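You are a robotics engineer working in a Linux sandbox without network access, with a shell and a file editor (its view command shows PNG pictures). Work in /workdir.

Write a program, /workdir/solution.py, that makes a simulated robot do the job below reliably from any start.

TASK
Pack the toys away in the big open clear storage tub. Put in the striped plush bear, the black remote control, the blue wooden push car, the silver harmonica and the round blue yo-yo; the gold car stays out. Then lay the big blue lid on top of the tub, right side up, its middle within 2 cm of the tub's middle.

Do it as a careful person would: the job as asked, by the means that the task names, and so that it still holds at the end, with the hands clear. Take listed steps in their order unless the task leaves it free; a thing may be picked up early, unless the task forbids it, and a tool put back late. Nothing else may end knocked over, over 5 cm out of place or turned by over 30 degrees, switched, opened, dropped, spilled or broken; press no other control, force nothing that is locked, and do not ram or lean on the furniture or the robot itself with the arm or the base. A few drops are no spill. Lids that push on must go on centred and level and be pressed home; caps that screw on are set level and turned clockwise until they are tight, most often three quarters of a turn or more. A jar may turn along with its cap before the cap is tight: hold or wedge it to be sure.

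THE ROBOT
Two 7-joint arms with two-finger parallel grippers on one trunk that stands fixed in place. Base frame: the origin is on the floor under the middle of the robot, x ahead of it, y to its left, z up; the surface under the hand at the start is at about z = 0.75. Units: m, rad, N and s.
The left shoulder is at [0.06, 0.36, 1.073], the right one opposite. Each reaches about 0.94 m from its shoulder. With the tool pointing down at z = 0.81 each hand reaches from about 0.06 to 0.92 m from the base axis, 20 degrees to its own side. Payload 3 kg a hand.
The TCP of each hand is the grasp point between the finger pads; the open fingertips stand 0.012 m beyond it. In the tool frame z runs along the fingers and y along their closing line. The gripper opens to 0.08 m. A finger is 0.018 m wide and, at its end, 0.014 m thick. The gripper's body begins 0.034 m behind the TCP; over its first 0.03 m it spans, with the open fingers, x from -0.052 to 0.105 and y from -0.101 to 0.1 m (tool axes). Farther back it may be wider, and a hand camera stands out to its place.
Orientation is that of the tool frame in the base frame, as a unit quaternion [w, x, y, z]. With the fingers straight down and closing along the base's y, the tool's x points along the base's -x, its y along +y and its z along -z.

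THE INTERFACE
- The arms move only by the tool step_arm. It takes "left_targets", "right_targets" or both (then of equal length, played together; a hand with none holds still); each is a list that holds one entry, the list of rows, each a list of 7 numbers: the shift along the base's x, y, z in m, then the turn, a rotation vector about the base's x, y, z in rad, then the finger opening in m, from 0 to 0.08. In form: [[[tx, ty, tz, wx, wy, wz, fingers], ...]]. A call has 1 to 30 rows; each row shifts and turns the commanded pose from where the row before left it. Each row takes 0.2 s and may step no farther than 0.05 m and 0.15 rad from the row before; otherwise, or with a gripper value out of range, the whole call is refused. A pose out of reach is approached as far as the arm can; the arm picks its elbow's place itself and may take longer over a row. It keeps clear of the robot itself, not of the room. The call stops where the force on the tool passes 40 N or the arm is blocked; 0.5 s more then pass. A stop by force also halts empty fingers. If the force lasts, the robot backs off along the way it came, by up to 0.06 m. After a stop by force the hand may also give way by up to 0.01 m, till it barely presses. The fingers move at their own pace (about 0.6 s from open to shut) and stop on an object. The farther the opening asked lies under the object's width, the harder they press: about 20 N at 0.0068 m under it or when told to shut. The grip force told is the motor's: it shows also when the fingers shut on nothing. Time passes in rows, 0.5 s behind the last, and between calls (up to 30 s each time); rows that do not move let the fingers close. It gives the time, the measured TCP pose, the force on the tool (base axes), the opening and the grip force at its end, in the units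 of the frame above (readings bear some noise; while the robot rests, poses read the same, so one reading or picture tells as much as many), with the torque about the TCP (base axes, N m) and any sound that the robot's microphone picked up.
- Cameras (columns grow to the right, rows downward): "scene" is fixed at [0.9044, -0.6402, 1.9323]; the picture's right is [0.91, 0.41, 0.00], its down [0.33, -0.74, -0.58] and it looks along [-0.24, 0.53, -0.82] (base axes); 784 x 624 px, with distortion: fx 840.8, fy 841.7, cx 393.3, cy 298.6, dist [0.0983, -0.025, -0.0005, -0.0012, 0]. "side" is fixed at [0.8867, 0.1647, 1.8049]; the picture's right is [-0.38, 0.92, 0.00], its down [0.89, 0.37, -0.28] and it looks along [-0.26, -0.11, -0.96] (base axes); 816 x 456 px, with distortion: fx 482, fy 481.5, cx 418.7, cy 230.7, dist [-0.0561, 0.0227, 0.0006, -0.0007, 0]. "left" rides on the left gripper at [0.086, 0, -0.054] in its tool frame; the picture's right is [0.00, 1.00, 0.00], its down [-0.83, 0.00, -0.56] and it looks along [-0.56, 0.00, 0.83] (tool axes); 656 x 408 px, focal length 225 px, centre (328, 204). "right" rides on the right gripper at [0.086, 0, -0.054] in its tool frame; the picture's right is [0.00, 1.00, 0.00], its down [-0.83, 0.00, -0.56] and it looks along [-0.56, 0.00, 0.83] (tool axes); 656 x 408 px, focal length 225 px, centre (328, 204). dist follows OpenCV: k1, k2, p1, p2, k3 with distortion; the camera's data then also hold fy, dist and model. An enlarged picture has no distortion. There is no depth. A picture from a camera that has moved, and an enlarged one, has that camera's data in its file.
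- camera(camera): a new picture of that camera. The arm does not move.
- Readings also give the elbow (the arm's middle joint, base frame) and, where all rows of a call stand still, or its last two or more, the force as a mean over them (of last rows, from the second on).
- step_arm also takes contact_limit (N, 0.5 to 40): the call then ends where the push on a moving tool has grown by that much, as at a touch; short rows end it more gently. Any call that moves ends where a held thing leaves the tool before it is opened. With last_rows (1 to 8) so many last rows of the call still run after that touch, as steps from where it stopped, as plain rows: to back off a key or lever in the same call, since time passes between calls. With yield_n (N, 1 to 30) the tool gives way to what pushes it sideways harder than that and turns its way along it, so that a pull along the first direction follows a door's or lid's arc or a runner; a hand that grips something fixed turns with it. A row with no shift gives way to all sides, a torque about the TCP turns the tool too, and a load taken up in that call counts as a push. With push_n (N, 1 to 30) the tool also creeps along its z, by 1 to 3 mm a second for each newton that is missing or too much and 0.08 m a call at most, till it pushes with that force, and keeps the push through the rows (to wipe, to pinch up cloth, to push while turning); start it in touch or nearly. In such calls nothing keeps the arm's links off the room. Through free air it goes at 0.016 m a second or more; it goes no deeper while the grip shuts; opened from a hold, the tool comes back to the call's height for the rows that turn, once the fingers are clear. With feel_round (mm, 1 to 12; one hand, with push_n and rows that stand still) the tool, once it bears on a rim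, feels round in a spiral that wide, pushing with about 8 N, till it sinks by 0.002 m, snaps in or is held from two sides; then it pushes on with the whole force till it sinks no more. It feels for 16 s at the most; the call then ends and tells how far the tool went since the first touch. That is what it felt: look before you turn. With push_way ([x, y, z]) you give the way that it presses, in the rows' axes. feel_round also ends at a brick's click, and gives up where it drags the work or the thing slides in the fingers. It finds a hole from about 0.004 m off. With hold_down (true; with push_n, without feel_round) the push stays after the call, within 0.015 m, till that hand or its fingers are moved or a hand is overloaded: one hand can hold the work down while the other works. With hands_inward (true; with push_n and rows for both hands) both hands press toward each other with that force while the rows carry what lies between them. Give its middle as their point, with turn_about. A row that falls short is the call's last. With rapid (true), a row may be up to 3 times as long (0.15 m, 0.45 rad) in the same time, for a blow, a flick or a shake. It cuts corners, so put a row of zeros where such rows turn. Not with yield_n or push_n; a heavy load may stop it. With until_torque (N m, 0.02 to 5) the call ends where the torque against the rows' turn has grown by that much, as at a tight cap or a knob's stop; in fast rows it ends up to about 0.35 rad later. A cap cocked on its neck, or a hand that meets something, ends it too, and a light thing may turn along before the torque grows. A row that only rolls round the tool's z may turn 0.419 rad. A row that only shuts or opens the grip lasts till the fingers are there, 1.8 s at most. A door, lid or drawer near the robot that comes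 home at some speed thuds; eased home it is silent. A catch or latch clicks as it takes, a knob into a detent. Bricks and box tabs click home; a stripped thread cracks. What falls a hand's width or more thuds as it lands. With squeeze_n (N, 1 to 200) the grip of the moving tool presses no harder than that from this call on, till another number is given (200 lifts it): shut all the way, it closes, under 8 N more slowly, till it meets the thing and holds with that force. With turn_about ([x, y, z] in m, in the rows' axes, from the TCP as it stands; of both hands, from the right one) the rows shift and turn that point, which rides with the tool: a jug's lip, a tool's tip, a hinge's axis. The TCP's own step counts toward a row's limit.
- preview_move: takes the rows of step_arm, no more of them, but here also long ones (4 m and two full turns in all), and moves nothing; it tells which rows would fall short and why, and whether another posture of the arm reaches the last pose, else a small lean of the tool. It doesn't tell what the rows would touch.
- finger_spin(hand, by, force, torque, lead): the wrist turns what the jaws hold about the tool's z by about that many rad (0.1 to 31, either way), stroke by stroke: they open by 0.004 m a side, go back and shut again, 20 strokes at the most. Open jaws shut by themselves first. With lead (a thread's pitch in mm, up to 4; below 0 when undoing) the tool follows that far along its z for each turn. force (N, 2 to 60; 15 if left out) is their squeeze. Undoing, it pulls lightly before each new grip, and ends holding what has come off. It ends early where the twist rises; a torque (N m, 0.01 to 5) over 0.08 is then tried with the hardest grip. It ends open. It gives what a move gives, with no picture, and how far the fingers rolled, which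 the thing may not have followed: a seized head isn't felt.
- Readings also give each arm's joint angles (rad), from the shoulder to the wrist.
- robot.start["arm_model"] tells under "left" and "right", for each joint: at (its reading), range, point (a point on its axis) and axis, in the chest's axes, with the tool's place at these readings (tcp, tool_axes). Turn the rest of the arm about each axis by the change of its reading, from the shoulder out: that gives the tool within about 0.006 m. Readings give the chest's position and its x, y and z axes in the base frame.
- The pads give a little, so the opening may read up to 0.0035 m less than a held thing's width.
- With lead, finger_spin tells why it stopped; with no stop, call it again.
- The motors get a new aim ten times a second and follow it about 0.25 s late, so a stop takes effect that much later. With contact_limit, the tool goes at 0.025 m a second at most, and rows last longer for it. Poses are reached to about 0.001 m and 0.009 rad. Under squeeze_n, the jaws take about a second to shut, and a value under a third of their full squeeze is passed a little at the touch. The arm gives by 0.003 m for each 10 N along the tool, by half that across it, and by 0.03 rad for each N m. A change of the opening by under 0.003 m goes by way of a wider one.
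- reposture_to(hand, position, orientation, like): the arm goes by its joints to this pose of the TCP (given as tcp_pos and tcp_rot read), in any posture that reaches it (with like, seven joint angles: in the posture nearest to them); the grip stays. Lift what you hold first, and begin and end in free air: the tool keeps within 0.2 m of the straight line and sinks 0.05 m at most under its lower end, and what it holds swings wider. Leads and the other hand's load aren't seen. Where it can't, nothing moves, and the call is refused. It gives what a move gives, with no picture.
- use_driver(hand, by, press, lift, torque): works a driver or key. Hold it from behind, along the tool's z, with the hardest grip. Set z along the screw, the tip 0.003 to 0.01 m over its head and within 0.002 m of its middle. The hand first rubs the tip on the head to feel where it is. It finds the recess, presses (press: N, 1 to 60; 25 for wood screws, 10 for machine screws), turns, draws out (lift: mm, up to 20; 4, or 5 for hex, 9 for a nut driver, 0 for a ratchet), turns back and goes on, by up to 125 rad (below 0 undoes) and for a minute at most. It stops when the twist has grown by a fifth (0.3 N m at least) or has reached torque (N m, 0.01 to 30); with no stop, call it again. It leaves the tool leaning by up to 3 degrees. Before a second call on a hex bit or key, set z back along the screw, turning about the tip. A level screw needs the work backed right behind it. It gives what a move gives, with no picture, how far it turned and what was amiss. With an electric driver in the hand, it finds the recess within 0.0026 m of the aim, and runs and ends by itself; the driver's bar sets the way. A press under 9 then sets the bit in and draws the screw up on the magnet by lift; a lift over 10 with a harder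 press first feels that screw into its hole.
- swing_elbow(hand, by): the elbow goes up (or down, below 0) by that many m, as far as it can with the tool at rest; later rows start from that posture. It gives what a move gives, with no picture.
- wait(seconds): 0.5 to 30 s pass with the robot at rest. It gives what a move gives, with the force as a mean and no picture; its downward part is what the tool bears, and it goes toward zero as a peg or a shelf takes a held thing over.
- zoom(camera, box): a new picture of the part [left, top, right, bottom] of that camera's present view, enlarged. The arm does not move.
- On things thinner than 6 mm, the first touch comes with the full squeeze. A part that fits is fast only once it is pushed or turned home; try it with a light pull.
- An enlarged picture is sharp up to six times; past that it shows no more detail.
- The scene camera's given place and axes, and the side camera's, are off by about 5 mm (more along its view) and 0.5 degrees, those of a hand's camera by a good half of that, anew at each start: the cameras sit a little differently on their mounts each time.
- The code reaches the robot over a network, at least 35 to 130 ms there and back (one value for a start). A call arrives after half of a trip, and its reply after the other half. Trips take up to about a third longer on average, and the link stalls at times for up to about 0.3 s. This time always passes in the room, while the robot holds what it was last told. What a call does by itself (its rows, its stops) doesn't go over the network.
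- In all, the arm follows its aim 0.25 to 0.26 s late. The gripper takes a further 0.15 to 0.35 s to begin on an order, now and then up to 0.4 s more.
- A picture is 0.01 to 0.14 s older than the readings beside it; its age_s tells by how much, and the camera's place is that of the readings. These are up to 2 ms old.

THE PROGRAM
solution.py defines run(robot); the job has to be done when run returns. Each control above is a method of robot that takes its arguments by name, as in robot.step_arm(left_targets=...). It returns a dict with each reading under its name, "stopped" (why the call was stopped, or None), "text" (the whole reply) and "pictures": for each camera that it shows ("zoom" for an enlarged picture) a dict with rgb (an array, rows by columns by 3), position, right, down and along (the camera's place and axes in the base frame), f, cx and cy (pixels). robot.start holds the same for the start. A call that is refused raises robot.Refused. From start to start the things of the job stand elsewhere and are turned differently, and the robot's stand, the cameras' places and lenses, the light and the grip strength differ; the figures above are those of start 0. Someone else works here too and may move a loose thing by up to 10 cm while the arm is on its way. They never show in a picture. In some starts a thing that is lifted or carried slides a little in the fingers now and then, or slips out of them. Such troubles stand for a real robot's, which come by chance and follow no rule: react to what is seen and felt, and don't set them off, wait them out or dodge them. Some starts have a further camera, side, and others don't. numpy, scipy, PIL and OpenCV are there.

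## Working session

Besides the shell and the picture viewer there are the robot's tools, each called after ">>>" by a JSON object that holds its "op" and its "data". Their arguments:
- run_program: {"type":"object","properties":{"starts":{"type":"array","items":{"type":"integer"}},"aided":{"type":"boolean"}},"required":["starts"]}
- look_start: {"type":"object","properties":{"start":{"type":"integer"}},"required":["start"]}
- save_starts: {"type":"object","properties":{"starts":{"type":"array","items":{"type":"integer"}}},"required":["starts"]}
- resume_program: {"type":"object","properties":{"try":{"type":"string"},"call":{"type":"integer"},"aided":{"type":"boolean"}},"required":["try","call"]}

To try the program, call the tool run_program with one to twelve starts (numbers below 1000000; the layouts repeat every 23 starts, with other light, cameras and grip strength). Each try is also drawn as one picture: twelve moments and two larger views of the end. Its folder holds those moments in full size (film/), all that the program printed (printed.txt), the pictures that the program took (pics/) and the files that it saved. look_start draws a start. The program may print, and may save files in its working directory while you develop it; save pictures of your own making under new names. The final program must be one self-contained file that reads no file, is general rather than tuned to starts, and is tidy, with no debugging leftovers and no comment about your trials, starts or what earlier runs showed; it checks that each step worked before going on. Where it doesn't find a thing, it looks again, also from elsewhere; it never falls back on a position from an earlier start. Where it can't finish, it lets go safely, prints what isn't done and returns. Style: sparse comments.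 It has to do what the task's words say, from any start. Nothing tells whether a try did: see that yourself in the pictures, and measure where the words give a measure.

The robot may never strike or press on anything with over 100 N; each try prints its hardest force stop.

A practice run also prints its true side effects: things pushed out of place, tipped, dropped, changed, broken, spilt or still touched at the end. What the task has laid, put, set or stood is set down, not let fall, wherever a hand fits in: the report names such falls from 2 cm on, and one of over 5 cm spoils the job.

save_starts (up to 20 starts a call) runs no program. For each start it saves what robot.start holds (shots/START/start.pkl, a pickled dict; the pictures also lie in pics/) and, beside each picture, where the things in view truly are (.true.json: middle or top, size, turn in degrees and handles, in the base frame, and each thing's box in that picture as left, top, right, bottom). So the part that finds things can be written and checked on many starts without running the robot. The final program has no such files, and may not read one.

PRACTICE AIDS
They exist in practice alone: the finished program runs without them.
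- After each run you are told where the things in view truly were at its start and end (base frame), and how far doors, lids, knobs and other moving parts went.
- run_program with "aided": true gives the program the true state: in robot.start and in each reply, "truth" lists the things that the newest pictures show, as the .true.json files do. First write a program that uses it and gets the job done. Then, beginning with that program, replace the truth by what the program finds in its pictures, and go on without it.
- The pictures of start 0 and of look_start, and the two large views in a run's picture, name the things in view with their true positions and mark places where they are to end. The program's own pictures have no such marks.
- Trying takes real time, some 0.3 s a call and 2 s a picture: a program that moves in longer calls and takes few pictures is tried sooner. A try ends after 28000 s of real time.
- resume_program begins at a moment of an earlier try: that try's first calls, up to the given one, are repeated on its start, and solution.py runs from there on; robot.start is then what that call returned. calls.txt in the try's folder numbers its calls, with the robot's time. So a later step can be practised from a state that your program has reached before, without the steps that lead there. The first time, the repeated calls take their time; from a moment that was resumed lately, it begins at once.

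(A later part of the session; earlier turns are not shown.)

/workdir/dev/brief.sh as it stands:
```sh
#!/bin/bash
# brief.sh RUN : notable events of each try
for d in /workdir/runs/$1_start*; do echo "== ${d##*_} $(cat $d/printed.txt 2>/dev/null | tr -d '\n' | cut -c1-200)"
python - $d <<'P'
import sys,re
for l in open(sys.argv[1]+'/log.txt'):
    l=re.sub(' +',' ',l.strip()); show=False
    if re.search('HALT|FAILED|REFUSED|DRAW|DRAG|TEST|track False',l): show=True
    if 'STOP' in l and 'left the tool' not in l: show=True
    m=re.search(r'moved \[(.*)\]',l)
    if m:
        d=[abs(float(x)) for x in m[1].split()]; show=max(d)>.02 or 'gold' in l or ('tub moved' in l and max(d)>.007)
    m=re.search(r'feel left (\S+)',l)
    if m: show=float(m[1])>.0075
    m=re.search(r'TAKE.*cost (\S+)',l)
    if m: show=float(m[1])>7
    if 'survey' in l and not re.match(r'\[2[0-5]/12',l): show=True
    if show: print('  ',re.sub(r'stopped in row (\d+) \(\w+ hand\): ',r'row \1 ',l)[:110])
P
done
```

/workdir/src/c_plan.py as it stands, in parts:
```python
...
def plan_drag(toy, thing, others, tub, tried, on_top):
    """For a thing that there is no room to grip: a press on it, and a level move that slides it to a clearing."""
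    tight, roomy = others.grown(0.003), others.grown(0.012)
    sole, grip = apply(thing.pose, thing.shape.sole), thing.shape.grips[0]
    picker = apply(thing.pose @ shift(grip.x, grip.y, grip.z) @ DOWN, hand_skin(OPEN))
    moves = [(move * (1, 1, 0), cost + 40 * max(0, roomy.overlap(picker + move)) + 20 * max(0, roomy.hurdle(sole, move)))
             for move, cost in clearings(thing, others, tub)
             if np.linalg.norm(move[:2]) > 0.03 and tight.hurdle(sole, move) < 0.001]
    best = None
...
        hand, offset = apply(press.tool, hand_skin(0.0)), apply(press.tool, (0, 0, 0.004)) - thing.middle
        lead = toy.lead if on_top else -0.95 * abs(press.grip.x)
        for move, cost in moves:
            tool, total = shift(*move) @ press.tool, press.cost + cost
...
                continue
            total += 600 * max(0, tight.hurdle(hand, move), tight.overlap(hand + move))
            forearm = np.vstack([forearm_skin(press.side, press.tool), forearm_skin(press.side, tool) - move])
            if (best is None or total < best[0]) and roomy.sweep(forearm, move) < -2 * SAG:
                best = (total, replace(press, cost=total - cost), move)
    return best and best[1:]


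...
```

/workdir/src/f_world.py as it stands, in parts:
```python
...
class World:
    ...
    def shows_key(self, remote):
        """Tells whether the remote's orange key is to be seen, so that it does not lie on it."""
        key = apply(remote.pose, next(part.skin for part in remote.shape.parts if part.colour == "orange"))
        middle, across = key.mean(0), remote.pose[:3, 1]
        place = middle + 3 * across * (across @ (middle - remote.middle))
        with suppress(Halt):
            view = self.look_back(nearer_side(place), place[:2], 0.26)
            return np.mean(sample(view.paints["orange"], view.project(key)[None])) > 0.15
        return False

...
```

>>> {"op": "run_program", "data": {"starts": [383,388], "aided": true}}

```text
start 383: the program ran to its end; ended at 322 s after 133 calls; force stops 0; side effects: none; picture: runs/074_start383/film.png
truly, at the start (base frame, m): striped plush bear middle [0.655, 0.007, 0.78]; clear storage tub middle [0.528, 0.23, 0.804], turned -90.0 degrees; blue wooden push car middle [0.922, 0.136, 0.785], turned -122.0 degrees; black remote control middle [0.796, -0.189, 0.765], turned -23.0 degrees; yo-yo middle [0.869, -0.039, 0.768], turned -92.0 degrees; harmonica middle [0.719, 0.172, 0.76], turned 40.0 degrees; blue tub lid middle [0.408, -0.09, 0.757], turned -90.0 degrees; rear axle middle [0.701, -0.332, 0.765], turned to -0.0 degrees (shut 0.0, open 360.0); left car door middle [0.758, -0.298, 0.779], turned to 0.0 degrees (shut 0.0, open 60.0); battery middle [0.66, 0.485, 0.761], turned 3.0 degrees; orange forward key middle [0.76, -0.191, 0.767], slid to -0.0 (shut 0.0, open 0.002); gold toy car middle [0.753, -0.331, 0.781], turned -89.0 degrees; right car door middle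 [0.759, -0.365, 0.779], turned to 0.0 degrees (shut 0.0, open 60.0); black reverse key middle [0.789, -0.202, 0.766], slid to -0.0 (shut 0.0, open 0.002); battery middle [0.66, 0.52, 0.761], turned 0.0 degrees; white battery tray middle [0.66, 0.52, 0.757], turned -90.0 degrees
truly, at the end (base frame, m): striped plush bear middle [0.655, 0.007, 0.78]; clear storage tub middle [0.528, 0.23, 0.804], turned -90.0 degrees; blue wooden push car middle [0.922, 0.136, 0.785], turned -122.0 degrees; black remote control middle [0.735, -0.21, 0.765], turned 17.0 degrees; yo-yo middle [0.869, -0.039, 0.768], turned -92.0 degrees; harmonica middle [0.719, 0.172, 0.76], turned 40.0 degrees; blue tub lid middle [0.408, -0.09, 0.757], turned -90.0 degrees; sponge middle [0.65, 0.695, 0.766]; battery middle [0.66, 0.555, 0.761], turned -3.0 degrees; battery middle [0.66, 0.52, 0.761], turned 0.0 degrees; white battery tray middle [0.66, 0.52, 0.757], turned -90.0 degrees; battery middle [0.66, 0.485, 0.761], turned 3.0 degrees; plastic cup middle [0.775, 0.72, 0.8], turned -90.0 degrees; small steel screwdriver middle [0.728, -0.435, 0.754], turned -149.0 degrees; kitchen scale tare button middle [0.829, 0.52, 0.769], slid to -0.0 (shut 0.0, open 0.002)
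truly, parts that move: rear axle turns from 0 (shut) to 360 (open) degrees: -0 at the start, -0 to -0 on the way, -0 at the end; left car door turns from 0 (shut) to 60 (open) degrees: 0 at the start, 0 to 0 on the way, 0 at the end; orange forward key slides from 0 (shut) to 2 (open) mm: -0 at the start, -0 to -0 on the way, -0 at the end; right car door turns from 0 (shut) to 60 (open) degrees: 0 at the start, 0 to 0 on the way, 0 at the end; black reverse key slides from 0 (shut) to 2 (open) mm: -0 at the start, -0 to -0 on the way, -0 at the end; left front wheel turns from 0 (shut) to 360 (open) degrees: 0 at the start, 0 to 0 on the way, 0 at the end; right front wheel turns from 0 (shut) to 360 (open) degrees: 0 at the start, 0 to 0 on the way, 0 at the end; front push car wheels turns from 0 (shut) to 360 (open) degrees: 0 at the start, 0 to 0 on the way, 0 at the end

start 388: the program ran to its end; ended at 375 s after 158 calls; force stops 0; side effects: none; picture: runs/074_start388/film.png
truly, at the start (base frame, m): striped plush bear middle [0.502, -0.37, 0.78]; clear storage tub middle [0.487, 0.186, 0.804], turned 109.0 degrees; blue wooden push car middle [0.852, 0.381, 0.785], turned -1.0 degrees; black remote control middle [0.713, -0.092, 0.765], turned 3.0 degrees; yo-yo middle [0.875, 0.132, 0.768], turned 96.0 degrees; harmonica middle [0.691, 0.054, 0.76], turned -64.0 degrees; blue tub lid middle [0.37, -0.167, 0.757], turned -90.0 degrees; orange forward key middle [0.681, -0.11, 0.767], slid to -0.0 (shut 0.0, open 0.002); black reverse key middle [0.712, -0.106, 0.766], slid to -0.0 (shut 0.0, open 0.002)
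truly, at the end (base frame, m): striped plush bear middle [0.502, -0.37, 0.78]; clear storage tub middle [0.487, 0.186, 0.804], turned 109.0 degrees; blue wooden push car middle [0.852, 0.381, 0.785], turned -1.0 degrees; black remote control middle [0.633, -0.1, 0.77], turned 15.0 degrees; yo-yo middle [0.875, 0.132, 0.768], turned 96.0 degrees; harmonica middle [0.691, 0.054, 0.76], turned -64.0 degrees; blue tub lid middle [0.37, -0.167, 0.757], turned -90.0 degrees; battery middle [0.56, 0.555, 0.761], turned -3.0 degrees; sponge middle [0.55, 0.695, 0.766]; battery middle [0.56, 0.52, 0.761], turned 0.0 degrees; white battery tray middle [0.56, 0.52, 0.757], turned -90.0 degrees; battery middle [0.56, 0.485, 0.761], turned 3.0 degrees; plastic cup middle [0.675, 0.72, 0.8], turned -90.0 degrees; surface spray bottle trigger middle [0.844, 0.72, 0.93], turned to -0.0 degrees (shut 0.0, open 20.0); kitchen scale tare button middle [0.729, 0.52, 0.769], slid to -0.0 (shut 0.0, open 0.002); small steel screwdriver middle [0.691, -0.513, 0.754], turned -149.0 degrees
truly, parts that move: orange forward key slides from 0 (shut) to 2 (open) mm: -0 at the start, -0 to -0 on the way, -0 at the end; black reverse key slides from 0 (shut) to 2 (open) mm: -0 at the start, -0 to -0 on the way, -0 at the end; rear axle turns from 0 (shut) to 360 (open) degrees: -0 at the start, -0 to -0 on the way, -0 at the end; left car door turns from 0 (shut) to 60 (open) degrees: 0 at the start, 0 to 0 on the way, 0 at the end; right car door turns from 0 (shut) to 60 (open) degrees: 0 at the start, 0 to 0 on the way, 0 at the end; left front wheel turns from 0 (shut) to 360 (open) degrees: 0 at the start, 0 to 0 on the way, 0 at the end; right front wheel turns from 0 (shut) to 360 (open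) degrees: 0 at the start, 0 to 0 on the way, 0 at the end; rear push car wheels turns from 0 (shut) to 360 (open) degrees: 0 at the start, 0 to 0 on the way, 0 at the end
```

```bash
cd /workdir; dev/brief.sh 074
```

```text
== start383 
   [37/16] t 90 black remote control moved [ 0.038 0.023 -0.075] tilt 90
   [39/16] TEST tumbled
   [52/21] TEST key True val 0.296 shape 0 tilt 90 key err [-0.007 0.015 0.014]
   [54/22] TEST key True val 0.305 shape 1 tilt 90 key err [ 0.003 -0.015 0.016]
   [56/23] TEST key True val 0.738 shape 2 tilt 90 key err [-0.002 0.001 0.032]
   [58/24] TEST key True val 0.635 shape 3 tilt 90 key err [-0.001 -0.001 0.001]
   [72/28] HALT row 10 the held thing left the tool; the commanded pose is now the measured
   [95/34] t 222 black remote control moved [ 0.025 -0.085 -0.063] tilt 178
   [97/34] TEST tumbled
   [110/39] TEST key True val 0.765 shape 1 tilt 178 key err [-0.003 -0.001 0. ]
   [110/39] DRAG False remote control right cost 6.623 x 0.081 at [ 0.904 -0.183 0.777] lean [ 7. -29.] [-0.094 0
   [132/43] TEST shove off [ 0.007 -0.01 0. ] turn 3.438 tilt 178 178
== start388 
   [26/12] survey tub e[-1 0] y0 lid e[0 0 0] y0 t0/0 s0.92 bear e[0 1 0] y0 t0/None s0.77 car e[0 0 0] y0 t0/0 s
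   [43/16] t 97 black remote control moved [ 0.01 -0.006 -0.048] tilt 126
   [45/16] TEST tumbled
   [60/21] TEST key True val 0.291 shape 0 tilt 126 key err [-0.006 0.025 -0.006]
   [62/22] TEST key True val 0.288 shape 1 tilt 126 key err [-0.003 -0.007 -0.004]
   [64/23] TEST key True val 0.297 shape 2 tilt 126 key err [-0.004 0.01 0.012]
   [66/24] TEST key True val 0.297 shape 3 tilt 126 key err [-0.004 0.008 -0.019]
   [66/24] DRAG False remote control right cost 4.000 x 0.081 at [ 0.802 -0.1 0.774] lean [ 0. -0.] [-0.091 -0.00
   [87/28] TEST shove off [ 0.003 -0.002 0. ] turn 2.051 tilt 126 126
   [99/33] TEST key True val 0.297 shape 2 tilt 126 key err [-0.003 0.009 0.012]
   [99/33] DRAG False remote control left cost 4.000 x -0.081 at [ 0.551 -0.124 0.774] lean [ 0. -0.] [0.089 0.02
   [124/37] TEST shove off [-0.002 -0.003 0. ] turn 1.719 tilt 126 126
   [136/42] TEST key True val 0.297 shape 2 tilt 126 key err [-0.005 0.009 0.012]
   [136/42] DRAG False remote control right cost 4.000 x 0.081 at [ 0.8 -0.079 0.774] lean [ 0. -0.] [-0.09 0.003
   [157/46] TEST shove off [ 0.005 -0.009 0. ] turn 5.959 tilt 126 126
```

```bash
cd /workdir; grep -n "^PAINTS" -A5 src/d_see.py; sed -i 's/view.project(key)\[None\])) > 0.15/view.project(key)[None])) > 0.45/' src/f_world.py
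sed -i 's/"""For a thing that there is no room to grip: a press on it, and a level move that slides it to a clearing."""/"""For a thing that there is no room to grip: a place for the fingertips, and a move that slides it to a clearing."""/' src/c_plan.py
dev/build.sh; cp solution.py dev/v7.py; rm -rf dev/src_v7; cp -r src dev/src_v7; python3 -c "import solution; print('ok')"; diff dev/v6.py solution.py; md5sum solution.py
```

```text
24:PAINTS = {"wood": {"wood": 1, "sheen": 1},
25-          "azure": {"azure": 1, "blue": 0.8},
26-          "blue": {"blue": 1, "azure": 0.2, "black": 0.3},
27-          "tan": {"tan": 1, "dull": 0.7, "sheen": 0.4, "brown": 0.4},
28-          "black": {"black": 1, "dull": 0.5, "grey": 0.42, "orange": 0.3},
29-          "black flank": {"black": 1, "dull": 0.85, "brown": 0.8, "orange": 0.5, "sheen": 0.45, "wood": 0.3},
ok
640,641c640,641
< def presses(toy, thing, others, tub, tried):
<     """The ways for the shut fingertips to bear on a thing, the plainest and roomiest first."""
---
> def presses(toy, thing, others, tub, tried, on_top):
>     """The ways for the shut fingertips to bear on a thing or to stand behind its end, the plainest and roomiest first."""
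643a644,645
>     end = shape.hull[:, 0].max()
>     places = shape.perches if on_top else (-end - 0.022, end + 0.022)
645c647
<     for x, yaw, pitch in product(shape.perches, np.arange(0, 360, 10) * DEG, (0, 15, -15, 30, -30, 42, -42, 52, -52)):
---
>     for x, yaw, pitch in product(places, np.arange(0, 360, 10) * DEG, (0, 15, -15, 30, -30, 42, -42, 52, -52)):
648c650
<         tool = on_table(*spot[:2], yaw_of(thing.pose) + yaw, own.at(spot)) @ attitude
---
>         tool = on_table(*spot[:2], yaw_of(thing.pose) + yaw, own.at(spot) if on_top else 0.012) @ attitude
652c654
<         cost = 4 + abs(pitch) / 16 + 1.5 * abs(x) / shape.hull[:, 0].max() + 2 * repeats(tool, tried)
---
>         cost = 4 + abs(pitch) / 16 + 1.5 * abs(x / end if on_top else np.sin(2 * yaw)) + 2 * repeats(tool, tried)
661,662c663,664
< def plan_drag(toy, thing, others, tub, tried):
<     """For a thing that there is no room to grip: a press on it, and a level move that slides it to a clearing."""
---
> def plan_drag(toy, thing, others, tub, tried, on_top):
>     """For a thing that there is no room to grip: a place for the fingertips, and a move that slides it to a clearing."""
670c672
<     for press in presses(toy, thing, others, tub, tried)[:80]:
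---
>     for press in presses(toy, thing, others, tub, tried, on_top)[:80]:
671a674
>         lead = toy.lead if on_top else -0.95 * abs(press.grip.x)
674c677
<             if best and total > best[0] or offset @ unit(move) > toy.lead or not reachable(press.side, tool):
---
>             if best and total > best[0] or offset @ unit(move) > lead or not reachable(press.side, tool):
1366a1370,1373
> def nearer_side(point):
>     return "left" if point[1] > 0 else "right"
> 
> 
1439c1446
<         side = side or ("left" if point[1] > 0 else "right")
---
>         side = side or nearer_side(point)
1445a1453,1458
>     def look_back(self, side, place, height):
>         """A view with the hand turned round, which takes the camera farther out."""
>         back = SHOULDER[side][:2] - place
>         self.arms.reach(side, looking_from(*place, height, np.arctan2(back[1], back[0]), 20 * DEG))
>         return self.shoot(side)
> 
1447,1455c1460,1472
<         """Views from beyond the tub, with the hand turned round, of the table that it otherwise hides."""
<         side = "left" if self.tub[1, 3] > 0 else "right"
<         views = []
<         for bearing in (-55 * DEG, 0, 55 * DEG):
<             x, y = place = self.tub[:2, 3] + 0.22 * np.array([np.cos(bearing), np.sin(bearing)])
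<             back = SHOULDER[side][:2] - place
<             self.arms.reach(side, looking_from(x, y, 0.33, np.arctan2(back[1], back[0]), 20 * DEG))
<             views.append(self.shoot(side))
<         return views
---
>         middle = self.tub[:2, 3]
>         return [self.look_back(nearer_side(middle), middle + 0.22 * np.array([np.cos(bearing), np.sin(bearing)]), 0.33)
>                 for bearing in (-55 * DEG, 0, 55 * DEG)]
> 
>     def shows_key(self, remote):
>         """Tells whether the remote's orange key is to be seen, so that it does not lie on it."""
>         key = apply(remote.pose, next(part.skin for part in remote.shape.parts if part.colour == "orange"))
>         middle, across = key.mean(0), remote.pose[:3, 1]
>         place = middle + 3 * across * (across @ (middle - remote.middle))
>         with suppress(Halt):
>             view = self.look_back(nearer_side(place), place[:2], 0.26)
>             return np.mean(sample(view.paints["orange"], view.project(key)[None])) > 0.45
>         return False
1718,1721c1735,1740
<         drag = awkward > 8 and toy not in world.packed() and plan_drag(toy, thing, others, world.tub, self.tried)
<         if drag and drag[0].cost * 2 ** (1 + self.drags[toy]) < awkward:
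<             self.drag(toy, *drag)
<         elif draw:
---
>         if awkward > 8 and toy not in world.packed():
>             on_top = toy is not REMOTE or world.shows_key(thing)
>             drag = plan_drag(toy, thing, others, world.tub, self.tried, on_top)
>             if drag and drag[0].cost * 2 ** (1 + self.drags[toy]) < awkward:
>                 return self.drag(toy, *drag, on_top)
>         if draw:
1759,1760c1778,1779
<     def drag(self, toy, press, move):
<         """Slide a toy clear with the shut fingertips bearing lightly on it."""
---
>     def drag(self, toy, press, move, on_top):
>         """Slide a toy clear with the shut fingertips, which bear lightly on its top or push its end."""
1771,1772c1790,1791
<         left = arms.feel(side, shift(z=-0.015) @ press.tool, 2, via=[over @ PORCH, over])
<         if 0.004 < left < 0.04:
---
>         left = arms.feel(side, shift(z=-0.015 * on_top) @ press.tool, 2, via=[over @ PORCH, over])
>         if on_top and 0.004 < left < 0.04:
1773a1793,1794
>         elif not on_top and left < 0.004:
>             arms.feel(side, shift(*move + 0.01 * unit(move)) @ press.tool, 5)
b304fef54819cea9098f3d9b94feaabc  solution.py
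```

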